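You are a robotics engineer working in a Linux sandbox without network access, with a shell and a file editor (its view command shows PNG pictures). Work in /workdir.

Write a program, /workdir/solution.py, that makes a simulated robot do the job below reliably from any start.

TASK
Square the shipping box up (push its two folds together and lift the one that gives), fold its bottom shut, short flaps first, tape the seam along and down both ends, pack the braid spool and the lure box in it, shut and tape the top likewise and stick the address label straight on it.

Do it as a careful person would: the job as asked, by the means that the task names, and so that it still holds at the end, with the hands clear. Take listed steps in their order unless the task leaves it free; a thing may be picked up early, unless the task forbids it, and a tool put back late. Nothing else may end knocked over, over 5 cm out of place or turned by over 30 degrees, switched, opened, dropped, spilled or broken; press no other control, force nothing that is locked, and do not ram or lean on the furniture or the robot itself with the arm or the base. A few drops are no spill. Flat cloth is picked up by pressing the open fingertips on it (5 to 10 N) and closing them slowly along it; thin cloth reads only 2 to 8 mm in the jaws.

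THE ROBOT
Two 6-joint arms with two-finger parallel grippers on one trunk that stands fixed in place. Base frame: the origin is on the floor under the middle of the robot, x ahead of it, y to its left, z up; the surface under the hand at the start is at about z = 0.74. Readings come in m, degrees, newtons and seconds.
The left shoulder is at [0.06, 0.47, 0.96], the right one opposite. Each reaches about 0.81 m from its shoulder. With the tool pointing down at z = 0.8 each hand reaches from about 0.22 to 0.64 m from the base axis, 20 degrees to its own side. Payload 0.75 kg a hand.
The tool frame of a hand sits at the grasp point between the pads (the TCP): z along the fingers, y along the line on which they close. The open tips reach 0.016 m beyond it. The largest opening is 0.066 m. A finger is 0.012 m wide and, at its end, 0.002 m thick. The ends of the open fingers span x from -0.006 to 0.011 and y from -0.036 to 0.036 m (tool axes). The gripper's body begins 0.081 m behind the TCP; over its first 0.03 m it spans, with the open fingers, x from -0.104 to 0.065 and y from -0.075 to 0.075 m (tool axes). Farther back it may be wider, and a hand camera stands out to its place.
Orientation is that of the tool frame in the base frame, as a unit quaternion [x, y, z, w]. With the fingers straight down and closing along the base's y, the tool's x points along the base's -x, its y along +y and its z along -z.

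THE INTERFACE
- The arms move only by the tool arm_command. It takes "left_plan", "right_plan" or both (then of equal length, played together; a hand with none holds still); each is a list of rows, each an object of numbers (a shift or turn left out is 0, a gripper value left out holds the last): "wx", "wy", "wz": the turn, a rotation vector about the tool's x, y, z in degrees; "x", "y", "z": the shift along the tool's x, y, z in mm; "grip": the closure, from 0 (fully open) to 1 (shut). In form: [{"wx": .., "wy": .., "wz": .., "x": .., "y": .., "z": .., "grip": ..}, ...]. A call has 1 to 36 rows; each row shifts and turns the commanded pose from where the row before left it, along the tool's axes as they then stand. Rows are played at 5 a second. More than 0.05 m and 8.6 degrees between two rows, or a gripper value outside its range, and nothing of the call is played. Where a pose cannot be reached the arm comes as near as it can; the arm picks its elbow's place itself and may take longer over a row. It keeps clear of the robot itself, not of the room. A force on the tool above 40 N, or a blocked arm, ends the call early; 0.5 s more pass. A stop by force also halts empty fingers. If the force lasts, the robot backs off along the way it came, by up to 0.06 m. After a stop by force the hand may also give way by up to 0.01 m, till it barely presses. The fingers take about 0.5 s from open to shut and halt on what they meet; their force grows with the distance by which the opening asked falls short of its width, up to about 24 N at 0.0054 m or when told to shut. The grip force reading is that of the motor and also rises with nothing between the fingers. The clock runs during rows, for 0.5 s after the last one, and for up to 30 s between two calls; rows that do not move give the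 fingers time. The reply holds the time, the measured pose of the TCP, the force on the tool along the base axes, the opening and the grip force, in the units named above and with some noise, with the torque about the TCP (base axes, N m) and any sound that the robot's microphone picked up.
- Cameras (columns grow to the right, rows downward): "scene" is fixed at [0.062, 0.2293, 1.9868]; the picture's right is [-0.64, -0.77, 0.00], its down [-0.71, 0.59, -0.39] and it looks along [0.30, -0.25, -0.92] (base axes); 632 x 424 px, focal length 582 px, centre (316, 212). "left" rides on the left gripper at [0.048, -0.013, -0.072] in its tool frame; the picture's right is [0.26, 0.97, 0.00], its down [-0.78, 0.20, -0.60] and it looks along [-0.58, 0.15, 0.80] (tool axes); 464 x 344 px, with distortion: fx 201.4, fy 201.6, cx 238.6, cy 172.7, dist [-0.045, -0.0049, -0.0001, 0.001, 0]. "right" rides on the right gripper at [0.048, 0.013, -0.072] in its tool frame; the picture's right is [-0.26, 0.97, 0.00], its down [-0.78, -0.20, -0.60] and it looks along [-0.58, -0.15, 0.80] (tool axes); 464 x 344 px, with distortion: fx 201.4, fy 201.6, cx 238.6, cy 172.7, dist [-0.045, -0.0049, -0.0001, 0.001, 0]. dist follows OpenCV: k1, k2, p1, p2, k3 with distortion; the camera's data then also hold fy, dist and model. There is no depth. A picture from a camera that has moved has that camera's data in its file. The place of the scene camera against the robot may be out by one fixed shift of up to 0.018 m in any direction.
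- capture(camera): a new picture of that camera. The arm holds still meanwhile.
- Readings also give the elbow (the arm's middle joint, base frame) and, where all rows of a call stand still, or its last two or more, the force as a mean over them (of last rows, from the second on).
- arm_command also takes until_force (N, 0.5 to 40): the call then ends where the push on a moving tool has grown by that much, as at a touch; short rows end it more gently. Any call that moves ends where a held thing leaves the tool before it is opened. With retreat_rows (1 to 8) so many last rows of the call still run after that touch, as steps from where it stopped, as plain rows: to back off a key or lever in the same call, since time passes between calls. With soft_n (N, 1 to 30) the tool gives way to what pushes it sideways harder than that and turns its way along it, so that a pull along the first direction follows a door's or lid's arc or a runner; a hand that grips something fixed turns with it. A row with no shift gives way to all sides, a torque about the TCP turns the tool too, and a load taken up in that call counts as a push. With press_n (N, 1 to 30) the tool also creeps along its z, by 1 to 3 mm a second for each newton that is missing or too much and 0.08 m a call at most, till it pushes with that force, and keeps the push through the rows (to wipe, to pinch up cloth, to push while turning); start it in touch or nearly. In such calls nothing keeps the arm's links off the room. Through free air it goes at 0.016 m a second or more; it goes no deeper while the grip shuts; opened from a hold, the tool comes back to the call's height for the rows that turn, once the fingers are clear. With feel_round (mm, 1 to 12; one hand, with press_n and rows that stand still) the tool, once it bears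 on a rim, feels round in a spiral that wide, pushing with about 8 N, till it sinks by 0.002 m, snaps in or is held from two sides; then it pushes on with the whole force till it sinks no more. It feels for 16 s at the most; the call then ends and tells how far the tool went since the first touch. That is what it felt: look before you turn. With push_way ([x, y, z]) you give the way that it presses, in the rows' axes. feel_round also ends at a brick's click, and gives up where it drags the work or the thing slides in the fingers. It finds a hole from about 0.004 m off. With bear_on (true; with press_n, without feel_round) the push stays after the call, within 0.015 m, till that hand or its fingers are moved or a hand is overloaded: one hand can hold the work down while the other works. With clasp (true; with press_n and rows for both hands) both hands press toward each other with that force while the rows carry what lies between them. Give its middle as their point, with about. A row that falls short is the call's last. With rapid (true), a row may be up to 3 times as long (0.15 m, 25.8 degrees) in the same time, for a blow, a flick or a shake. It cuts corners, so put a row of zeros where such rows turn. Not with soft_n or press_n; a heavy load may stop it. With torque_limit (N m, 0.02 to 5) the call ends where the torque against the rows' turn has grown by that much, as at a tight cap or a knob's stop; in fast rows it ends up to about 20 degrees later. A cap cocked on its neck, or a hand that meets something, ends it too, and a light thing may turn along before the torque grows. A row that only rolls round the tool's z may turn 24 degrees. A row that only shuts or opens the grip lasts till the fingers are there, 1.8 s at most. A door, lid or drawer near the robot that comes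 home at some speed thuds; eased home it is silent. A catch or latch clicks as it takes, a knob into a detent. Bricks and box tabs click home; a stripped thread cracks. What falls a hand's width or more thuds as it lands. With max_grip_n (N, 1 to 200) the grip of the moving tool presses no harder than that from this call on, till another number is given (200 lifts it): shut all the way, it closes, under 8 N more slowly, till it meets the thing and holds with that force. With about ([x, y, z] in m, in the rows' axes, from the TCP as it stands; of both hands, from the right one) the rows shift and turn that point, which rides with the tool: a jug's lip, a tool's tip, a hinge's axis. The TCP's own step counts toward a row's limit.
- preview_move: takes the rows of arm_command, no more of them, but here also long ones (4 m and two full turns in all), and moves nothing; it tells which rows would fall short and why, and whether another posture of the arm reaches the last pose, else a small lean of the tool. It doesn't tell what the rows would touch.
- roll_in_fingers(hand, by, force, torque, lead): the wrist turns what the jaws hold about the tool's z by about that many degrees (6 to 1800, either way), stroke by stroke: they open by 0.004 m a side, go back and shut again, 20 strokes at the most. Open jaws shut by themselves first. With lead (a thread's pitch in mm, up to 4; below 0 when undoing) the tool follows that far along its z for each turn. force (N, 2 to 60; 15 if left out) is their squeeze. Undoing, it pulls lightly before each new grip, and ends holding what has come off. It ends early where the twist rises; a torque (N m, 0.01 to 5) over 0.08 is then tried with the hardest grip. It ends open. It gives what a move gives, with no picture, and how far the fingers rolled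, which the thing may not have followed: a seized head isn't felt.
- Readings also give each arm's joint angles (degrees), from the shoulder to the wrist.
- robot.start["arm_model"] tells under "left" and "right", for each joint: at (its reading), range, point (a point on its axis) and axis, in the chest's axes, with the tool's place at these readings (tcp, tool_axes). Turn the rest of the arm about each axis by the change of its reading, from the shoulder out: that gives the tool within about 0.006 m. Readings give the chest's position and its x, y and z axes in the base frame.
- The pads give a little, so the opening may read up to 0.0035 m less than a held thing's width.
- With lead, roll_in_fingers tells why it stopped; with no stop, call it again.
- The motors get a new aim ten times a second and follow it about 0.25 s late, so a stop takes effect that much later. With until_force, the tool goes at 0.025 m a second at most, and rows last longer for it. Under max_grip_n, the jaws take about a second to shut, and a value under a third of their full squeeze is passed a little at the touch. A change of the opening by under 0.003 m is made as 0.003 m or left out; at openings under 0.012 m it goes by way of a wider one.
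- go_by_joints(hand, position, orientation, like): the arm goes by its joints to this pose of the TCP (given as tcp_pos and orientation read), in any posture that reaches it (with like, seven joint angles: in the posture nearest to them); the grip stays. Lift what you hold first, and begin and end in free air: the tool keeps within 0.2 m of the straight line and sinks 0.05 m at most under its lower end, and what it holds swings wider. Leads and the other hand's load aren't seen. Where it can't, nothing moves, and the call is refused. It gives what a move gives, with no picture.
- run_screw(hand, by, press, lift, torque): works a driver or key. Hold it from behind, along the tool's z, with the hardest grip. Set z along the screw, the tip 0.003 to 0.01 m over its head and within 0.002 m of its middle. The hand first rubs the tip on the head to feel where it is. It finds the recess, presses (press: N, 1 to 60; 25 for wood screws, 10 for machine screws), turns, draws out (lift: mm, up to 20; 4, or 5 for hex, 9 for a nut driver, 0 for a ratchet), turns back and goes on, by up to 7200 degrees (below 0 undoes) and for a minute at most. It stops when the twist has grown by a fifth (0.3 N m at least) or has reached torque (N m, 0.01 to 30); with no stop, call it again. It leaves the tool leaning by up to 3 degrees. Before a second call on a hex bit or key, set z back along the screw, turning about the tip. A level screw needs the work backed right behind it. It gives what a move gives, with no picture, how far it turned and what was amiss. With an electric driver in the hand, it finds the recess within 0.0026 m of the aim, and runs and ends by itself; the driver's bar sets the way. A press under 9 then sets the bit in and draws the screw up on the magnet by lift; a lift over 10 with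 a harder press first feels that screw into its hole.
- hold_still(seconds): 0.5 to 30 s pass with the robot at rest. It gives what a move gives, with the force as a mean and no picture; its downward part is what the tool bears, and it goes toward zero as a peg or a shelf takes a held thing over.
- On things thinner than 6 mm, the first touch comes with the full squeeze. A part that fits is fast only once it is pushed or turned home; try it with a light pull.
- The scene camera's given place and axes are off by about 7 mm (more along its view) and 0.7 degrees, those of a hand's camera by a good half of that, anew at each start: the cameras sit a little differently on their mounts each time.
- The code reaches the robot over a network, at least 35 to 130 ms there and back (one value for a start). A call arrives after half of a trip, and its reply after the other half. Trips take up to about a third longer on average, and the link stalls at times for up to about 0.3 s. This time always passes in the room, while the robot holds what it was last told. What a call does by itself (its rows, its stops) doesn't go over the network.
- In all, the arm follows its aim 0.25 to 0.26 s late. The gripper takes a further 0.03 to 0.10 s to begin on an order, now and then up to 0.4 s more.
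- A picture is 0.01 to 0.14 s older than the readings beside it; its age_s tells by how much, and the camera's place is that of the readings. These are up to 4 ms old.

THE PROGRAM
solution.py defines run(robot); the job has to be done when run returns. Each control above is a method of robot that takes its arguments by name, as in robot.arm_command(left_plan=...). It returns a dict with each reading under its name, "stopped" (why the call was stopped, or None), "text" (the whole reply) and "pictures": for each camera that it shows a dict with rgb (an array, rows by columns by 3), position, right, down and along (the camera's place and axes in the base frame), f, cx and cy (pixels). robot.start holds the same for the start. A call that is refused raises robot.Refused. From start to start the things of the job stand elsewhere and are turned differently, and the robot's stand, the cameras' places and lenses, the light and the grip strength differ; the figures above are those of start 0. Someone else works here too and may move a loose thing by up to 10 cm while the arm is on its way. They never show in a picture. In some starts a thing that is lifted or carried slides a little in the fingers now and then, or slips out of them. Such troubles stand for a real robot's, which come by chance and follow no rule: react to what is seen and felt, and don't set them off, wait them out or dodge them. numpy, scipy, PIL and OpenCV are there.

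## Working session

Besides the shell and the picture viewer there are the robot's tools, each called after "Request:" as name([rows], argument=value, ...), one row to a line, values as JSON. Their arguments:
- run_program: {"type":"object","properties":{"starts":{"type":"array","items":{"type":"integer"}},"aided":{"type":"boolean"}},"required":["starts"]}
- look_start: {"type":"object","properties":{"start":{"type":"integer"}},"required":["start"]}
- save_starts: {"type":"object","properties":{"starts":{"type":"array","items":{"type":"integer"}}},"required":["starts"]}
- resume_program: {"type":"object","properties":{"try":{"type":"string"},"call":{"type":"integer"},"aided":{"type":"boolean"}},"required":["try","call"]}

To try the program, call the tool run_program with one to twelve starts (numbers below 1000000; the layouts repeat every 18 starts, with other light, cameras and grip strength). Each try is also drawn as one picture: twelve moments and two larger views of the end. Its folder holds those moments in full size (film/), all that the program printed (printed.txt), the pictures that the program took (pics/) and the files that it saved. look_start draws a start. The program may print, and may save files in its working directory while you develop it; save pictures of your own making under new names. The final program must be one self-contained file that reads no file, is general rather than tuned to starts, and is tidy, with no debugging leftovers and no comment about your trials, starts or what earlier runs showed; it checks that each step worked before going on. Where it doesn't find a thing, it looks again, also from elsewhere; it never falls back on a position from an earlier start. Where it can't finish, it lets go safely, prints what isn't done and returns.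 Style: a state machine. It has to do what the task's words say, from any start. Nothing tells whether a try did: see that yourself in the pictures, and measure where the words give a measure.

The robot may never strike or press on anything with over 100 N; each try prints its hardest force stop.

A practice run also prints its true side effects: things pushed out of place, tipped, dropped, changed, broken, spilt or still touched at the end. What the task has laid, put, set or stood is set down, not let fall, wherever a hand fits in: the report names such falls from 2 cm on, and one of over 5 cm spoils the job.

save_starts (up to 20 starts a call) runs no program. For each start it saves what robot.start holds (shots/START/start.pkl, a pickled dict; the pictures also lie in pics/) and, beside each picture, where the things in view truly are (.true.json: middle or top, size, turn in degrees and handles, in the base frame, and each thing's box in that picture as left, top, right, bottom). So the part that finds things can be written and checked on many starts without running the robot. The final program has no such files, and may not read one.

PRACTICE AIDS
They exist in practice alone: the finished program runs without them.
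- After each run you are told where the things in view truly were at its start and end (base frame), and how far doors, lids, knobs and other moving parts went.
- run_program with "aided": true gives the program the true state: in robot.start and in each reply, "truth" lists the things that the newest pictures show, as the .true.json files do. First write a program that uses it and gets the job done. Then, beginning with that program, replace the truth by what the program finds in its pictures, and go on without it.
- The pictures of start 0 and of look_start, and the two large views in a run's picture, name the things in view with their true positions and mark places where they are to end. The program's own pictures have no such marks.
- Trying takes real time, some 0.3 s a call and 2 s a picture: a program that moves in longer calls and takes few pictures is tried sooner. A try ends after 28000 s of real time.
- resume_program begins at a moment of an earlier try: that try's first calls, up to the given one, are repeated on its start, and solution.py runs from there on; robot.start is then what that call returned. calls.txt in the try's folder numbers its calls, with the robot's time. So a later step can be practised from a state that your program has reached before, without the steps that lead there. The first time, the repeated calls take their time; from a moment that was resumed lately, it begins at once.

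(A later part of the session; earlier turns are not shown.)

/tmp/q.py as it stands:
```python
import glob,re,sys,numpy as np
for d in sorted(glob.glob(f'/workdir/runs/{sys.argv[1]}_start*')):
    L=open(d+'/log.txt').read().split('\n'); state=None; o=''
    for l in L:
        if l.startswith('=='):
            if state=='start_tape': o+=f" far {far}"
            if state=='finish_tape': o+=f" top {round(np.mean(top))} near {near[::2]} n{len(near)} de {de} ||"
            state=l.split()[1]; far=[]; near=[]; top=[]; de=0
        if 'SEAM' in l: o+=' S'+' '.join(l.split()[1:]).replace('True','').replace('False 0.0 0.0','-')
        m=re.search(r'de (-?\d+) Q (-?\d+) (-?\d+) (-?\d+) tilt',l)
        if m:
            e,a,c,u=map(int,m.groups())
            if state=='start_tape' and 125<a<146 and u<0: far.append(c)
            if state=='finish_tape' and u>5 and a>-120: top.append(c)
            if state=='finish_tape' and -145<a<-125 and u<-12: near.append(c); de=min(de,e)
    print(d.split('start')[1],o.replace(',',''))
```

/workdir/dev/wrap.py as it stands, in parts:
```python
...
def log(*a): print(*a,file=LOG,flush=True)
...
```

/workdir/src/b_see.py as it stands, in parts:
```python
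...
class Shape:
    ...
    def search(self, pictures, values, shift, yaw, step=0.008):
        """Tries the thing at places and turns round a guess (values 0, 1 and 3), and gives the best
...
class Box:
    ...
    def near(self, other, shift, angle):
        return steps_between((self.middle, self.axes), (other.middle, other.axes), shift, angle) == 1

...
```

```bash
cd /workdir && cp -r src src_154; dev/S 154 256 1017 1096 1041 | sed -E 's/\(LIM.-[0-9]+\) //g; s/\(T-60,0,Fa\) //g; s/^([0-9]+):.*FoLoFl1[0-9]+/\1:/' | cut -c1-620; python3 /tmp/q.py 154 | grep -E '^(256|1017|1096)'
```

```text
256: Su0 PlBl44 PuFo68 LiFo79 ChOp94 PlBl99 PuFo125 LiFo136 ChOp166 PiFl171 LiBl176 TaFrFl181 OpBo188 ChSq195 FoShFl199 FoLoFl209 ChFl245 FeGu246 StTa259 FiTa284 ReGu322 ChGu335 ChTa337 TuOv343 PlBo362 PiIt367 PlIt380 PiIt395 PlIt409 ShEn424 FoShFl428 ShEn434 FoShFl438 FoLoFl448 ChFl484 FeGu485 StTa497 FiTa522 ReGu560 ChGu573 ChTa575 PiLa581 LaLa598 PrLa619 Le638 #639 | The box is packed, taped and labelled.
1017: ChFl186 FeGu187 StTa201 FiTa225 ReGu263 ChGu275 ChTa277 TuOv281 PlBo300 PiIt305 PlIt319 PiIt334 PlIt346 ShEn361 FoShFl365 ShEn371 FoShFl375 FoLoFl385 ChFl421 FeGu422 StTa436 FiTa460 ReGu500 ChGu512 ChTa514 (T-122,14,Fa) (T-122,30,Fa) (T-122,47,Fa) HoFl518 ChFl525 FeGu526 StTa539 FiTa562 ReGu596 ChGu608 ChTa610 PiLa614 LaLa630 PrLa653 Le672 #673 | The box is packed, taped and labelled.
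1041: ChFl186 FeGu187 StTa202 FiTa226 ReGu264 ChGu276 ChTa278 TuOv282 PlBo301 PiIt306 (#316stopped in row 5 (left hand): the force on the tool passed its limit) (TROUBLE in pick_item) Re316 PiIt319 PlIt333 PiIt348 PlIt360 ShEn375 FoShFl379 ShEn385 FoShFl389 FoLoFl399 ChFl435 FeGu436 StTa451 FiTa475 ReGu505 ChGu517 ChTa519 PiLa523 LaLa540 PrLa560 Le579 #580 | : stopped in row 5 (left hand): the force on the tool passed its limit at 41 N (the readings are from after the stop); the commanded pose is now the measured one The box is packed, taped and labelled.
1096: ChFl189 FeGu190 StTa203 FiTa228 ReGu260 ChGu273 ChTa275 TuOv280 PlBo299 PiIt304 PlIt317 PuItBa330 PlBo334 PlBo344 PiIt349 PlIt362 PiIt377 PlIt390 ShEn405 FoShFl409 ShEn415 FoShFl419 FoLoFl429 ChFl465 FeGu466 StTa478 FiTa506 ReGu536 ChGu549 ChTa551 PiLa556 LaLa573 PrLa595 Le614 #615 | The box is packed, taped and labelled.
1017  S -5.5 0.3 far [-1 -2 -2] top 3 near [5 3 2 1 1 3] n11 de -6 || S -3.0 0.0 far [-1 -5 -2] top 5 near [-6 -16 -33 -45 -36 -37] n12 de -9 || far [4 3 2] top 4 near [0 -2 -6 -6] n8 de -3 ||
1096  S 1.5 -0.5 far [5 2 4 5] top 1 near [-1 0 -2 -1] n8 de -1 || S 1.0 -0.5 far [0 1 1] top 0 near [-4 0 0] n6 de -2 ||
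256  S -0.5 0.5 far [-7 -4 -2] top -2 near [0 -1 -1 0 -1 -2] n11 de -4 || S 0.5 0.0 far [-1 -4 -4] top 0 near [-1 -1 -2 1 4] n10 de -5 ||
```

```bash
cd /workdir && dev/X 154 1017 472 497 | cut -c1-100; awk '/^#/{n=substr($1,2)+0} n>=306&&n<=319' runs/154_start1041/log.txt | grep -v 'fit \| cap ' | sed -E 's/ \|\|.*//' | cut -c1-140
```

```text
#472 e -3 -2 -2 w22.0 g24 14 3 -6 psi 45 de -0 Q -137 -5 4 tilt 50 off -3
#473 e -2 -3 -1 w22.0 g25 14 3 -6 psi 45 de -0 Q -147 -5 -7 tilt 58 off -3
#474 e 6 -4 1 w22.0 g24 14 4 -7 psi 46 de -0 Q -138 -6 -15 tilt 66 off -5
#475 t909 |l 404 -33 863 e 3 -1 15 w65.8 g0
#476 e 5 -4 5 w22.0 g25 13 3 -7 psi 47 de -1 Q -138 -12 -14 tilt 67 off -6
#478 e 3 -4 3 w22.0 g24 13 3 -7 psi 48 de -2 Q -139 -16 -15 tilt 67 off -7
#480 e 2 -5 1 w22.0 g25 12 3 -7 psi 49 de -2 Q -139 -18 -17 tilt 67 off -8
#482 e 7 -6 1 w22.6 g25 12 4 -8 psi 54 de -5 Q -141 -33 -22 tilt 64 off -13
#484 e 11 -7 0 w22.9 g25 10 4 -8 psi 57 de -6 Q -143 -41 -25 tilt 63 off -17
#486 e 13 -8 -2 w23.2 g25 10 4 -8 psi 58 de -8 Q -144 -45 -29 tilt 62 off -19
#488 e 15 -9 3 w23.5 g26 10 5 -8 psi 60 de -8 Q -143 -48 -35 tilt 62 off -20
#490 e 1 -2 -3 w23.5 g25 10 5 -8 psi 60 de -8 Q -169 -28 -43 tilt 60 off -12
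#491 e 15 -8 -1 w23.5 g25 10 5 -9 psi 61 de -9 Q -142 -36 -38 tilt 61 off -15
#492 e 15 -9 5 w23.5 g24 10 4 -9 psi 61 de -9 Q -144 -37 -45 tilt 60 off -16
#494 e 15 -9 3 w23.5 g25 9 4 -9 psi 61 de -9 Q -143 -37 -55 tilt 61 off -16
#496 e 16 -8 5 w23.5 g25 10 5 -9 psi 60 de -9 Q -143 -31 -61 tilt 60 off -15
#306 t639 |r 299 -520 1081 e -1 0 1 F 4 -1 2 w65.9 g0
== pick_item end 1 at call 306 cpu 37
#307 t641 |l 361 245 1016 e 1 1 -2 F -4 2 -3 w65.9 g0
      thing 338 195 740 90
      thing 639 172 815 -2
      thing 489 197 740 0
#310 t646 |l 338 174 969 e 1 2 0 F 1 -0 2 w65.9 g0
#311 t648 |l 337 173 844 e 0 1 0 F 2 -1 3 w65.9 g0
      thing 333 196 740 90
#313 t649 |l 334 175 814 e 2 2 -1 F 1 -0 2 w65.9 g0 L 294 218 757 y-87 t0
#314 t650 |l 334 174 814 e 2 1 0 F -4 5 1 w65.9 g0
#315 t651 |l 331 173 814 e -2 0 0 F 5 -3 -3 w65.9 g0
#316 t653 |l 334 167 793 e 1 -6 23 F 0 2 5 w65.9 g0 L 297 211 757 y-87 t0
    !! stopped in row 5 (left hand): the force on the tool passed its limit at 41 N (the readings are from after the stop); the commanded po
   TROUBLE in pick_item
== recover end 1 at call 316 cpu 39
#317 t655 |l 336 181 943 e 2 0 4 F -1 -0 -3 w65.9 g0
#318 t656 |l 337 182 943 e 3 1 4 F 1 -1 -3 w65.9 g0
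#319 t657 |r 298 -521 1081 e -2 -1 1 F 4 0 2 w65.9 g0
== pick_item end 1 at call 319 cpu 39
```

```bash
cd /workdir && grep -n "def gun_axes" -A5 src/c_poses.py; cat dev/x_yaw.py | head -12; awk '/^#/{n=substr($1,2)+0} n>=440&&n<=490' runs/154_start1017/log.txt | grep roller | awk '{printf "%s ", $9}'; echo; cat > /tmp/sw.py <<'EOF'
import glob,re,numpy as np
R=[]
for d in sorted(glob.glob('/workdir/runs/12[0-5]_start*')+glob.glob('/workdir/runs/1[345]*_start*')):
    try: L=open(d+'/log.txt').read().split('\n')
    except OSError: continue
    state=None
    for l in L:
        if l.startswith('=='):
            if state=='finish_tape' and len(near)>3: R.append((*map(int,re.findall(r'\d+',d)),int(end),near[0][0],near[0][1],near[0][2],seen,max(n[0] for n in near)-near[0][0],min(n[2] for n in near),rips))
            state=l.split()[1]; end=l.split()[3]; near=[]; rips=0
        if 'roller' in l and not near: seen=int(l.split()[8])
        if 'heard' in l and near: rips+=l.count(' rip')
        m=re.search(r'psi (-?\d+) de (-?\d+) Q (-?\d+) (-?\d+) (-?\d+) tilt (-?\d+) off (-?\d+)',l)
        if m:
            psi,e,a,c,u,t,off=map(int,m.groups())
            if state=='finish_tape' and -146<a<-125 and u<-11: near.append((psi,off,c))
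R=np.array(R); print(len(R))
for end in (0,1):
  for lo,hi in ((-20,-5),(-4,-3),(-2,-2),(-1,-1),(0,0),(1,1),(2,9)):
    B=R[(R[:,4]>=lo)&(R[:,4]<=hi)&(R[:,2]==end)]
    if len(B): print('end',end,'off',lo,hi,'n',len(B),'swing',B[:,7].mean().round(1),B[:,7].max(),'minQ',B[:,8].mean().round(),'rips',B[:,9].mean().round(1),B[:,9].min(),'psi-seen',(B[:,3]-B[:,6]).mean().round(1))
EOF
python3 /tmp/sw.py
```

```text
238:def gun_axes(S, tilt):
239-    """The gun's axes over the seam, nose down, tilted so far toward the seam's near end."""
240-    return rot(S[:, 1], -tilt) @ np.column_stack([-Z, S[:, 0], -S[:, 1]])
241-
242-
243-def gun_tool(G, pitch):

_ga=gun_axes; D.yaw=D.roll=0
def gun_axes(S,tilt): return rot(Z,D.yaw)@rot(S[:,0],D.roll)@_ga(S,tilt)
def start_tape(self):
    self.aside = 0.0
    self.body.swing(0.9, right=self.gun_pose(0.16, 0.035, 0))
    self.see_roller('left')
    self.roll(0.165, -0.015, -10, step=0.015)
    self.see_roller('left')
    self.brace(3)
    for D.yaw in (4,-4,8,-8,0):
        log('YAW',D.yaw)
41 41 43 43 43 43 43 43 43 43 43 43 43 49 
157
end 0 off -20 -5 n 2 swing 5.5 10 minQ -22.0 rips 1.5 0 psi-seen 3.0
end 0 off -4 -3 n 18 swing 1.2 8 minQ -6.0 rips 2.1 0 psi-seen 1.0
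end 0 off -2 -2 n 28 swing 1.4 10 minQ -4.0 rips 2.2 0 psi-seen 0.6
end 0 off -1 -1 n 28 swing 1.5 8 minQ -5.0 rips 2.2 0 psi-seen 0.1
end 0 off 0 0 n 6 swing 1.7 2 minQ -6.0 rips 2.5 2 psi-seen -0.2
end 0 off 1 1 n 1 swing 4.0 4 minQ -10.0 rips 2.0 2 psi-seen 1.0
end 1 off -20 -5 n 3 swing 11.3 15 minQ -41.0 rips 2.0 0 psi-seen 5.0
end 1 off -4 -3 n 10 swing 5.8 15 minQ -20.0 rips 2.6 0 psi-seen 2.0
end 1 off -2 -2 n 26 swing 2.7 11 minQ -11.0 rips 3.7 1 psi-seen 0.6
end 1 off -1 -1 n 26 swing 1.5 11 minQ -7.0 rips 3.4 3 psi-seen -0.1
end 1 off 0 0 n 9 swing 2.9 9 minQ -8.0 rips 3.6 3 psi-seen -0.8
```

```bash
cd /workdir && ls && wc -l src/*.py && diff -r src src_154 && echo same; cat dev/mk.py
```

```text
dev
pics
runs
shots
solution.py
solution_final_126.py
solution_final_142.py
solution_final_148.py
src
src_111
src_115
src_120
src_125
src_137
src_140
src_142
src_148
src_154
src_hook
src_pre_wrap
start0
   444 src/a_core.py
   525 src/b_see.py
   269 src/c_poses.py
  1067 src/d_job.py
  2305 total
same
import sys,glob,pickle
# mk.py [final] [stop=state[:end]] [from=try:start:state[:end[:nth]]] [as=state]
src=''.join(open(f).read() for f in sorted(glob.glob('/workdir/src/[a-z]_*.py')))
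A=dict((a.split('=')+[''])[:2] for a in sys.argv[1:])
if 'final' not in A:
    st=(A.get('stop','')+':0').split(':'); res=None
    if 'from' in A:
        t,s,state,*more=A['from'].split(':'); d=glob.glob(f'/workdir/runs/{int(t):03d}_start{s}')[0]; H=pickle.load(open(d+'/hist.pkl','rb'))
        ns=[n for n,(k,p) in H.items() if k==state and pickle.loads(p)[2]['end']==int((more+[0])[0])]; n=ns[int(more[1]) if len(more)>1 else 0]
        res=(n,H[n][1],A.get('as')); print(d.split('/')[-1],n)
    src+=open('/workdir/dev/wrap.py').read()+f'\nSTOP={(st[0],int(st[1]))!r}\nRESUME={res!r}\n'
    if 'x' in A: src+=open('/workdir/dev/'+A['x']).read()
compile(src,'s','exec'); open('/workdir/solution.py','w').write(src)
```

```bash
cd /workdir && sed -n 1,520p src/d_job.py
```

```text
# ----------------------------------------------------------------------------------- the job

# The joint angles from which each hand's camera looks at the flat box for the calibration.
SURVEY = {'left': ((-61, -2, 123, -14, 19, 8), (-63, 18, 97, 18, 23, 107), (-82, 41, 57, 41, 61, 147),
                   (-37, 37, 58, -25, 66, 123), (-45, 39, 54, -35, 84, -4), (-31, 38, 67, -56, 75, -26),
                   (-44, 1, 127, -110, 19, -94), (-82, 39, 60, 30, 63, -91)),
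          'right': ((67, -28, 148, -53, 51, -31), (57, -9, 125, -35, 44, -105), (77, 38, 63, -51, 105, -92),
                    (83, 35, 64, -30, 89, 142), (17, 34, 69, 35, 91, 86), (-14, -26, 150, 66, 48, 133),
                    (37, -43, 149, 18, 36, 53), (9, -26, 147, 55, 54, -2))}
FLAT_Z, BOTTOM_UP_Z, TOP_UP_Z = 0.747, 0.876, 0.793
PACK_PLACE = V(0.36, -0.09, TOP_UP_Z)
LABEL_ASIDE = 0.041
SEAM = ((0.07, 0), (0.04, 10), (0, 18), (-0.04, 24), (-0.08, 30), (-0.112, 42))  # the roller's stops, with the tilt
MOST_VISITS = 10
OWN_FLAP = {'left': FRONT, 'right': BACK}

STEPS = ('square the box up', 'fold the bottom shut', 'tape the bottom', 'pack the box',
         'fold the top shut', 'tape the top', 'stick the label on')

# Where the job goes on once the hands are free again after trouble in a state, if not in that state itself.
AFTER_TROUBLE = {
    'place_blank': 'find_box', 'push_folds': 'check_open', 'lift_fold': 'check_open', 'check_open': 'find_box',
    'pinch_flap': 'check_open', 'lift_blank': 'find_box',
    'take_front_flap': 'find_box', 'open_box': 'find_box', 'check_square': 'find_box', 'turn_over': 'find_box',
    'place_box': 'find_box', 'place_item': 'place_box', 'fold_short_flaps': 'shut_end', 'fold_long_flaps': 'shut_end',
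    'hold_flaps': 'check_tape', 'fetch_gun': 'return_gun', 'start_tape': 'return_gun', 'finish_tape': 'return_gun',
    'right_gun': 'fetch_gun', 'put_item_back': 'place_box', 'make_room': 'pick_label', 'check_flaps': 'shut_end',
    'slide_box': 'check_tape'}

# An item is gripped `offset` from its middle, and set down `along` the box with the hand at a `tilt` to the far wall.
Item = namedtuple('Item', 'thing width symmetry offset along tilt')
ITEMS = (Item(LURE, 0.045, 180, 0.03, 0.046, 8), Item(SPOOL, 0.056, 15, 0.003, -0.014, 0))
FALLEN = {LURE: [Item(LURE_ON_SIDE, 0.035, 180, 0.03, 0.046, 8)], SPOOL: []}


def spread(place=0.0, height=0.0, yaw=0.0, tilt=0.0, corner=0.0, flaps=0.0):
    return np.r_[place, place, height, yaw, tilt, tilt, corner, np.broadcast_to(flaps, 4), np.zeros(4)]


def at_work(box):
    """The standing box at the place where its ends are shut."""
    return box.moved((0.39, -0.115, box.middle[2]), rot(Z, -35) @ STANDING)


class Job:
    """The state machine: each state does one step, checks it, and returns the next state."""

    def __init__(self, robot):
        self.body = Body(robot)
        self.eyes = Eyes(self.body)
        self.box, self.end = Box((0.42, -0.17, FLAT_Z), FLAT, 2), 0
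        self.overbend, self.roller_force = 144, 7
        self.pictures = self.hanging = self.item = self.picked = None
        self.gun_home = self.upturned = self.held = self.seat = self.aside = self.level = None
        self.gun_astray, self.packed, self.droop, self.slant = False, 0, 0.0, 0.0
        self.bearing, self.way_back = (), []
        self.state, self.failed, self.done, self.visits = 'survey', None, 0, {}

    def run(self):
        while self.state:
            key = self.state, self.end + self.packed
            self.visits[key] = self.visits.get(key, 0) + 1
            self.state = self.step(self.state) if self.visits[key] <= MOST_VISITS else self.give_up()
        undone = STEPS[self.done:] + ('put the tape gun back',) * self.gun_astray
        print('Not done: ' + ', '.join(undone) if undone else 'The box is packed, taped and labelled.')

    def step(self, state):
        try:
            return getattr(self, state)()
        except (Trouble, self.body.robot.Refused) as trouble:
            print(f'Trouble in {state}: {trouble}')
            if state != 'recover':
                self.failed = state
            return 'recover'

    def tries(self, state=None):
        return self.visits.get((state or self.state, self.end + self.packed), 0)

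    # ---- getting out of trouble

    def recover(self):
        """Sets down and lets go what the hands bear, and takes them up into free air."""
        body = self.body
        with contextlib.suppress(Blocked):
            self.set_down()
        body.relax(*HANDS)
        for hand in HANDS:
            astride = self.failed == 'pinch_flap' and hand == 'right'
            if astride or (self.pinches_card(hand) and self.failed != 'lay_label'):
                self.release_flaps(hand)
            elif hand in self.bearing:
                body.move(rows=8, grip={hand: 0}, max_grip_n=200, **{hand: backed(body.want(hand), 0.005)})
        self.bearing = ()
        low = [hand for hand in HANDS if steps_between(body.want(hand), PARK[hand], 0.05, 20) > 1]
        for back in (0.03, 0) if low else ():
            lift = np.clip(1.14 - min(body.want(hand)[0][2] for hand in low), 0, 0.12)
            clear = {hand: shifted(backed(body.want(hand), back), lift * Z) for hand in low}
            with contextlib.suppress(Blocked):
                body.move(0.015, **{hand: within_reach(hand, pose) for hand, pose in clear.items()})
                break
        for hand in HANDS:
            try:
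                body.reset(hand)
            except body.robot.Refused:
                body.reset(hand, PARK[hand])
        return AFTER_TROUBLE.get(self.failed, self.failed)

    def set_down(self):
        body = self.body
        way_back, self.way_back = self.way_back, []
        if way_back and self.pinches_card('right'):
            self.park('left')
            body.play(right=way_back)
        while self.bearing and all(body.lag(hand)[2] < 0.007 and hand_points(body.want(hand))[:, 2].min() > 0.755
                                   for hand in self.bearing):
            body.shift(0.005, **dict.fromkeys(self.bearing, -0.01 * Z))

    def give_up(self):
        self.failed = None
        self.step('recover')
        if self.holds_gun():
            self.step('return_gun')
        self.step('leave')

    def leave(self):
        self.park(*HANDS)

    def find_box(self):
        """Seeks the box in each posture that it can have now, and goes on from the one that it has."""
        if self.done < 3:
            flat = Box((0.42, -0.16, FLAT_Z), FLAT, 2)
            guesses = {'place_blank': flat, 'check_open': flat.opened(40),
                       'check_square': Box((0.40, -0.11, BOTTOM_UP_Z), rot(Z, -15) @ STANDING)}
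        else:
            guesses = {'place_box': Box(PACK_PLACE, STANDING, flaps=[0] * 4 + [90] * 4)}
        self.overlook(V(*self.box.middle[:2], BOTTOM_UP_Z) + rot(Z, 120 * self.tries()) @ (0.02 * X))
        pictures, found = self.eyes.take('scene', *HANDS), {}
        for state, guess in guesses.items():
            start, _ = guess.shape().search(pictures, guess.values(), 0.2, 55)
            spreads = spread(0.02, yaw=5, corner=8 * (guess.corner > 2))
            x, share, _ = guess.shape().fit(pictures, start, spreads, (20, 12, 6, 3, 3))
            found[state] = share, guess.changed(x)
        state = max(found, key=lambda state: found[state][0])
        if found[state][0] < 0.45:
            return 'find_box'
        self.box = found[state][1]
        self.park(*HANDS)
        return state

    # ---- looking

    def see_box(self, cameras, *guesses, search=True, scan=(), **spreads):
        """Fits the box to new pictures; where it isn't as any guess has it, seeks it round the best one.
        The flaps named in `scan` are tried at all angles that they can have by now."""
        pictures, spreads = self.eyes.take(*cameras), spread(**spreads)
        fits = {guess: guess.shape().fit(pictures, guess.values(), spreads, (20, 12, 6, 3, 3))
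                for guess in guesses or [self.box]}
        guess, (x, share, _) = max(fits.items(), key=lambda pair: pair[1][1])
        shape = guess.shape()
        if share < 0.7 and search:
            start, _ = shape.search(pictures, guess.values(), 0.13, 40)
            elsewhere = shape.fit(pictures, start, spreads)
            if elsewhere[1] > max(share + 0.08, 0.4):
                x, share, _ = elsewhere
        for flap in scan:
            most = 90 if flap in (FAR, NEAR) or self.tries('fold_long_flaps') else 0
            options = [x] + [np.where(np.arange(15) == 7 + flap, angle, x) for angle in range(-50, most + 1, 10)]
            x = max(options, key=lambda option: shape.evidence(pictures, option) + 3 * (option is x))
        if scan:
            x, share, _ = shape.fit(pictures, x, spreads, (8, 4, 3))
        if share < 0.4 and len(cameras) == 3:
            raise Trouble('the box is not seen')
        self.box, self.pictures = guess if share < 0.35 else guess.changed(x), pictures
        return self.box

    def take_past_box(self, *cameras):
        """Pictures of things that the box may hide in part."""
        pictures = self.eyes.take(*cameras)
        for picture in pictures:
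            picture.screens = joined(picture.screens, self.box.panels())
        return pictures

    def confirmed(self, thing, pictures, pose):
        """The thing's pose in pictures from close by, or None if it is no longer where it was seen."""
        near, share = thing.refit(pictures, pose)
        return near if share * min(self.tries(), 2) > 0.45 and steps_between(pose, near, 0.016, 10) == 1 else None

    def gripped_as_seen(self, hand, thing, pose):
        """Whether the thing between the fingers still lay at its pose when they shut."""
        pictures = self.eyes.take(hand)
        fits = {by: thing.fit(pictures, shifted(pose, by * pose[1][:, 0]), (0.02, 0.01, 0.003, 5, 3, 3),
                              (40, 24, 12, 6, 3, 3)) for by in (0, -0.05, 0.05)}
        (p, _), _ = fits[max(fits, key=lambda by: fits[by][1] - 3.4 * abs(by))]
        return abs((p - pose[0]) @ pictures[0].tool[1][:, 0]) < 0.012 + 0.002 * self.tries()

    def box_has_moved(self, *cameras):
        before, within = self.box, 0.012 + 0.008 * max(self.tries() - 3, 0)
        return not self.see_box(['scene', *cameras], place=0.01, yaw=3).near(before, within, 420 * within)

    def overlook(self, middle):
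        target = middle + 0.04 * Z
        left = look('left', target, facing(unit(V(-0.3, 1, 0)), 28), 0.36)
        right = look('right', target, facing(unit(V(-0.1, -1, 0)), 10), 0.38)
        self.body.swing(target[2] + 0.13, dict.fromkeys(HANDS, 0), left=within_reach('left', left), right=right)

    def inspect(self, scan=range(4)):
        """Looks at the standing box from three sides."""
        self.overlook(self.box.middle)
        flaps = [6 * (flap in scan) for flap in range(4)]
        return self.see_box(['scene', *HANDS], scan=scan, place=0.015, yaw=5, corner=4, flaps=flaps)

    def look_left(self):
        """Pictures of the table's left part, from another place at each try."""
        target = (V(0.42, 0.16, 0.76), V(0.36, 0.26, 0.76), V(0.40, 0.06, 0.76))[(self.tries() - 1) % 3]
        self.body.swing(0.97, {'left': 0}, left=look('left', target, facing(unit(V(-0.5, 1, 0)), 8), 0.36, 18))
        return self.take_past_box('left', 'scene')

    def look_right(self):
        viewpoint = (V(0.5, -0.47, 1.03), V(0.47, -0.57, 1.03), V(0.47, -0.38, 1.03))[(self.tries() - 1) % 3]
        self.body.swing(0.95, {'right': 0}, right=(viewpoint, lean(-X, 8, rot(Z, -165) @ DOWN)))
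        return self.take_past_box('right', 'scene')

    def park(self, *hands):
        self.body.swing(**{hand: PARK[hand] for hand in hands})

    # ---- squaring up

    def survey(self):
        body, eyes = self.body, self.eyes
        for hand in HANDS:
            body.reset(hand, PARK[hand])
        body.grip(left=0, right=0)
        eyes.tints.clear()
        pictures = eyes.take('scene')
        for hand in HANDS:
            for joints in SURVEY[hand][::1 if self.tries() % 2 else -1]:
                body.swing(0.92, **{hand: fk(hand, joints)[:2]})
                pictures += eyes.take(hand)
            self.park(hand)
        pictures += eyes.take('scene')
        shape, values = self.box.shape(), self.box.values()
        found = [shape.search([picture], values, 0.18, 35) for picture in (pictures[0], pictures[-1])]
        if min(contrast for _, contrast in found) < 0.4:
            found = [shape.search(pictures, values, 0.18, 35)] * 2
        first, last = (self.box.changed(x) for x, _ in found)
        if not first.near(last, 0.02, 8):
            return 'survey'
        self.box, share = eyes.calibrate(pictures, last)
        for hand in HANDS:
            body.reset(hand, PARK[hand])
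        return 'place_blank' if share > (0.75 if self.tries() < 4 else 0.65) else 'survey'

    def place_blank(self):
        """Slides the flat box to where the hands have room at both its folds."""
        body = self.body
        solids = obstacles(self.look_left(), LURE, SPOOL, LABEL) + obstacles(self.look_right(), GUN)
        box = self.see_box(['scene', *HANDS], place=0.02, yaw=4)
        goal = push_place(box, joined(TRUNK, *solids), 0.008 + 0.004 * self.tries())
        if box.near(goal, 0.007, 3):
            return 'push_folds'
        aside = np.clip(-0.185 - min(box.middle[1], goal.middle[1]), 0, 0.06)

        def holds(z):
            return {hand: blank_hold(hand, box, aside, z) for hand in HANDS}
        body.swing(0.85, dict.fromkeys(HANDS, 1), **holds(0.12))
        if self.box_has_moved(*HANDS):
            return 'place_blank'
        body.move(**holds(0.02))
        for hand in HANDS:
            body.press(hand, -5 * Z)
        body.move(0.004, **holds(0.005))
        way = box.way_to(goal, 0.006, 1.5) + [goal] * 3
        body.track(**{hand: [blank_hold(hand, on_way, aside, 0.005) for on_way in way] for hand in HANDS})
        body.relax(*HANDS)
        body.shift(0.015, **dict.fromkeys(HANDS, 0.1 * Z))
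        box = self.see_box(['scene', *HANDS], goal, place=0.02, yaw=4)
        return 'push_folds' if box.near(goal, 0.012, 6) else 'place_blank'

    def push_folds(self):
        """Sets the fingertips down beside both folds, and pushes those together."""
        body = self.body

        def hands(up):
            return {hand: fold_push(hand, self.box, 0.006, up) for hand in HANDS}
        body.swing(self.box.middle[2] + 0.1, dict.fromkeys(HANDS, 0), **hands(0.11))
        if self.box_has_moved(*HANDS):
            return 'check_open'
        body.move(**hands(0.07))
        body.settle(*HANDS)
        for up in (0.05, 0.03, 0.012):
            body.move(0.008, **hands(up))
            if max(np.linalg.norm(body.lag(hand)) for hand in HANDS) > 0.008:
                body.move(**hands(0.11))
                return 'check_open'
        body.move(0.003, **hands(-0.001))
        return 'lift_fold'

    def squeeze(self, force, across):
        self.body.press('left', -force * across)
        self.body.press('right', force * across)

    def lift_fold(self):
        """Lifts the right fold as it gives, while the left one slides toward it, till the box is square.
        Then it lets the box spring back as far as it will."""
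        body, box = self.body, self.box
        up = 0 if box.corner > 2 else (0.0042, 0.005, 0.0034)[(self.tries() - 1) % 3] + body.lag('right')[2]
        reached, more = box.corner, 0.0

        def push(corner, force, out=0.0):
            """Gives how far the fingertips are apart, and how far the folds should be."""
            self.box = pushed_open(slid(box, reached), corner)
            apart = self.box.on_front(0, 0.12) - self.box.on_back(0, -0.12)
            self.squeeze(force, unit(apart))
            body.move(rows=8 if corner < 15 else 5, left=fold_push('left', self.box, out),
                      right=fold_push('right', self.box, out, up + 0.003 * sind(corner)))
            tips = [p + R @ TIP_EDGE for p, R in map(body.pose, HANDS)]
            return np.linalg.norm([tips[0] - tips[1], apart], axis=1)
        push(reached, 0, 0.005)
        body.settle('right', within=0.0008)
        push(reached, 4)
        shut = push(reached, 9)
        follows = shut[0] > shut[1] - 0.02
        with contextlib.suppress(Blocked):
            while follows and reached < 94:
                reached = min(reached + (4 if reached < 5 else 6), 94)
                gave, due = shut - push(reached, np.interp(reached, (30, 90), (10, 3)) + more)
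                more = np.clip(more + 70 * (due - gave), -2, 2)
                follows = 0.5 * due - 0.0025 < gave < due + 0.03
        body.wait(5)
        rest = max(box.corner, reached - 45)
        for part in np.linspace(0, 1, 7)[1:]:
            push(reached + part * (rest - reached), 1.5 * (1 - part))
        push(max(box.corner, rest - 6), 0, 0.008)
        body.move(0.015, **{hand: shifted(backed(body.want(hand), 0.03), 0.06 * Z) for hand in HANDS})
        return 'check_open'

    def check_open(self):
        self.overlook(self.box.middle + 0.05 * Z)
        box = self.see_box(['scene', *HANDS], *map(self.box.opened, (2, 20, 35, 50)), place=0.015, yaw=4, corner=5)
        if box.corner < 7:
            self.box = box.opened(2)
            return 'place_blank'
        room = clearance(hand_points(astride_flap(box)), TRUNK)
        return 'pinch_flap' if box.corner > 26 and room > 0.009 else 'push_folds'

    def pinch_flap(self):
        """Pinches the back flap, which now stands clear of the table."""
        body, astride = self.body, astride_flap(self.box)
        body.swing(0.93, right=backed(astride, 0.042))
        body.move(0.01, right=astride)
        body.move(rows=3, right=back_pinch(self.box, 35))
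        body.grip(right=1)
        if self.pinches_card('right'):
            return 'lift_blank'
        self.release_flaps('right')
        return 'check_open'

    def pinches_card(self, hand):
        return 0.001 < self.body.opening(hand) < 0.0055

    def check_pinch(self, *hands):
        if not all(map(self.pinches_card, hands)):
            raise Trouble('a flap has slipped out of the fingers')

    def lift_blank(self):
        """Tips the box up on its far end and lets it hang from the right hand."""
        body, box = self.body, self.box
        body.swing(0.95, {'left': 0.1}, left=look('left', V(0.39, -0.04, 0.94), facing(Y, 20), 0.33))
        far, path = box.on_front(0.136, 0), []
        for angle in range(5, 61, 5):
            tilted = box.moved(box.middle, box.axes @ rot(Y, angle))
            tilted.middle += far + angle * V(-0.0014, 0.0008, 0.0006) - tilted.on_front(0.136, 0)
            path.append(back_pinch(tilted, max(35 - angle, 0)))
        self.box = self.hanging = box.moved((0.40, -0.10, 0.925), STANDING, box.corner + 11)
        path += [back_pinch(on_way, 0) for on_way in tilted.way_to(self.hanging, 0.015, 4)]
        body.play(right=path)
        self.way_back = path[::-1]
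        body.settle('right')
        return 'take_front_flap'

    def take_front_flap(self):
        """Pinches the front flap, leaning as far as keeps the two hands apart."""
        body = self.body
        body.wait(1)
        self.check_pinch('right')
        box = self.see_box(['scene', 'left'], self.hanging, search=False, place=0.01, height=0.01, yaw=4, tilt=6,
                           corner=5)
        viewpoint, pinch = body.want('left'), front_pinch(box, clear_splay(box))
        astride = front_pinch(box, 5)[0], pinch[1]
        body.swing(1.06, left=backed(astride, 0.055))
        body.move(0.01, left=astride)
        body.move(rows=4, grip={'left': 1}, left=pinch)
        body.grip(left=1)
        if self.pinches_card('left'):
            return 'open_box'
        self.release_flaps('left')
        body.swing(1.06, {'left': 0.1}, left=viewpoint)
        return 'take_front_flap'

    def open_box(self):
        """Bends the corners past square, so that they stay square, and sets the box down."""
        box = self.box
        self.bearing, self.way_back = HANDS, []
        upright = box.moved((0.39, -0.12, 0.915), rot(Z, -20) @ STANDING, 90)
        bent = upright.moved(upright.middle, corner=self.overbend)
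        self.pinch_along(box.way_to(upright, angle=2) + upright.way_to(bent, angle=2))
        self.body.wait(8)
        high, low = (upright.moved((0.39, -0.12, z), rot(Z, -6) @ STANDING) for z in (0.915, 0.89))
        down = at_work(upright.moved(BOTTOM_UP_Z * Z))
        self.pinch_along(bent.way_to(upright, angle=4) + upright.way_to(high) + high.way_to(low, 0.008)
                         + low.way_to(at_work(low)) + at_work(low).way_to(down, 0.004))
        self.release_flaps(*HANDS)
        self.box, self.bearing = down, ()
        return 'check_square'

    def pinch_along(self, boxes):
        self.check_pinch(*HANDS)
        self.body.play(left=[front_pinch(box, clear_splay(box)) for box in boxes],
                       right=[back_pinch(box, 12) for box in boxes])

    def take_flaps(self, *hands):
        """Pinches the long flaps of the standing box, and tells whether the hands have them."""
        body = self.body
        pinches = {hand: flap_pinch(hand, self.box, -self.box.flaps[OWN_FLAP[hand]]) for hand in hands}
        body.swing(self.box.middle[2] + 0.16, dict.fromkeys(hands, 0.2),
                   **{hand: backed(pinches[hand], 0.055) for hand in hands})
        body.move(0.012, **pinches)
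        body.grip(**dict.fromkeys(hands, 1))
        if all(map(self.pinches_card, hands)):
            return True
        self.release_flaps(*hands)
        return False

    def release_flaps(self, *hands):
        self.body.grip(**dict.fromkeys(hands, 0.4))
        self.body.move(0.02, **{hand: backed(self.body.want(hand), 0.055) for hand in hands})

    def move_box(self, goal):
        """Takes the open box to another place on the table, by those of its long flaps that the hands reach."""
        box = self.box
        hands = [hand for hand in HANDS if stretch(hand, flap_pinch(hand, box, -box.flaps[OWN_FLAP[hand]])) < 0.612]
        if hands and self.take_flaps(*hands):
            up = [one.moved(one.middle + 0.004 * Z) for one in (box, goal)]
            way = box.way_to(up[0]) + up[0].way_to(up[1], 0.008) + up[1].way_to(goal)
            self.body.play(**{hand: [flap_pinch(hand, on_way, -box.flaps[OWN_FLAP[hand]]) for on_way in way]
                              for hand in hands})
            self.release_flaps(*hands)
            self.box = goal

    def check_square(self):
        box = self.inspect([FRONT, BACK])
        if abs(box.corner - 90) < 8:
            self.box = self.eyes.recalibrate(self.pictures, box, spread(0.015, yaw=5, corner=4, flaps=(6, 2, 6, 2)))
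            self.done = 1
            return 'fold_short_flaps'
        self.overbend = 144 + 4 * self.tries() if box.corner < 90 else 44 - 4 * self.tries()
        return 'open_box' if self.take_flaps(*HANDS) else 'check_square'

    # ---- shutting an end

    def shut_end(self):
        box = self.inspect()
        short_folded = min(box.flaps[[FAR, NEAR]]) > 70 and box.near(at_work(box), 0.02, 7)
        return 'fold_long_flaps' if short_folded or box.flaps[FRONT] > 25 else 'fold_short_flaps'

    def fold_short_flaps(self):
        """Folds both short flaps in, past level, and holds them there till they have taken the bend."""
        body, box = self.body, self.box
        if not box.near(at_work(box), 0.02, 7):
            self.move_box(at_work(box))
            return 'shut_end'
        paths = {'left': short_sweep(box.rim(), -1), 'right': short_sweep(box.rim(), 1)}
        body.swing(box.middle[2] + 0.16, dict.fromkeys(HANDS, 1),
                   **{hand: shifted(path[0], 0.06 * Z) for hand, path in paths.items()})
        if self.box_has_moved():
            return 'shut_end'
        body.move(0.015, **{hand: path[0] for hand, path in paths.items()})
        body.play(**paths)
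        body.wait(15)
        body.play(**{hand: path[::-2][:12] + [shifted(path[10], 0.06 * Z)] for hand, path in paths.items()})
        self.box.flaps[[FAR, NEAR]] = 85
        box = self.inspect()
        return 'fold_long_flaps' if min(box.flaps[[FAR, NEAR]]) > 55 else 'fold_short_flaps'

    def fold_long_flaps(self):
        """Folds the front flap as the right hand holds the box, then the back one; the left hand keeps both down."""
        body, box = self.body, self.box
        rim, splay = box.rim(), -box.flaps[BACK]
        front = rim[1][:, 1]
        if splay < 12:
            body.swing(rim[0][2] + 0.11, {'right': 0.2}, right=back_brace(rim, 0.12, splay))
            body.move(0.008, right=back_brace(rim, 0.065, splay))
            body.move(0.012, grip={'right': 0.5}, right=back_brace(rim, -0.007))
        elif self.take_flaps('right'):
            body.move(0.004, right=flap_pinch('right', box, min(splay, 20)))
        else:
            self.inspect()
            return 'fold_long_flaps'
        start = shifted(long_push(rim, 1, min(box.flaps[FRONT], 0) - 10), 0.015 * front)
        body.swing(rim[0][2] + 0.11, {'left': 1}, left=shifted(start, 0.05 * Z))
        body.move(0.015, left=start)
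        body.move(0.01, left=long_push(rim, 1, 0))
        body.track(2, left=[long_push(rim, 1, fold) for fold in np.r_[np.linspace(5, 92, 18), 92, 92]])
        body.relax('left')
        body.move(rows=8, left=long_push(rim, 1, 90, -0.016))
        if splay < 12:
            body.move(0.015, right=back_brace(rim, 0.11))
        else:
            bend_upright = *range(16, -18, -4), *[-17] * 10, -12, -8, -4, 0
            body.play(right=[flap_pinch('right', box, angle) for angle in bend_upright])
            self.release_flaps('right')
        start = shifted(long_push(rim, -1, -10), -0.02 * front)
        body.move(right=shifted(start, 0.07 * Z), grip={'right': 1})
        body.move(0.02, right=start)
        body.track(right=[long_push(rim, -1, fold) for fold in np.linspace(-4, 93, 18)])
        body.relax('right')
        body.move(rows=5, right=long_push(rim, -1, 90, -0.004))
        body.shift(0.012, left=0.025 * front + 0.07 * Z)
```

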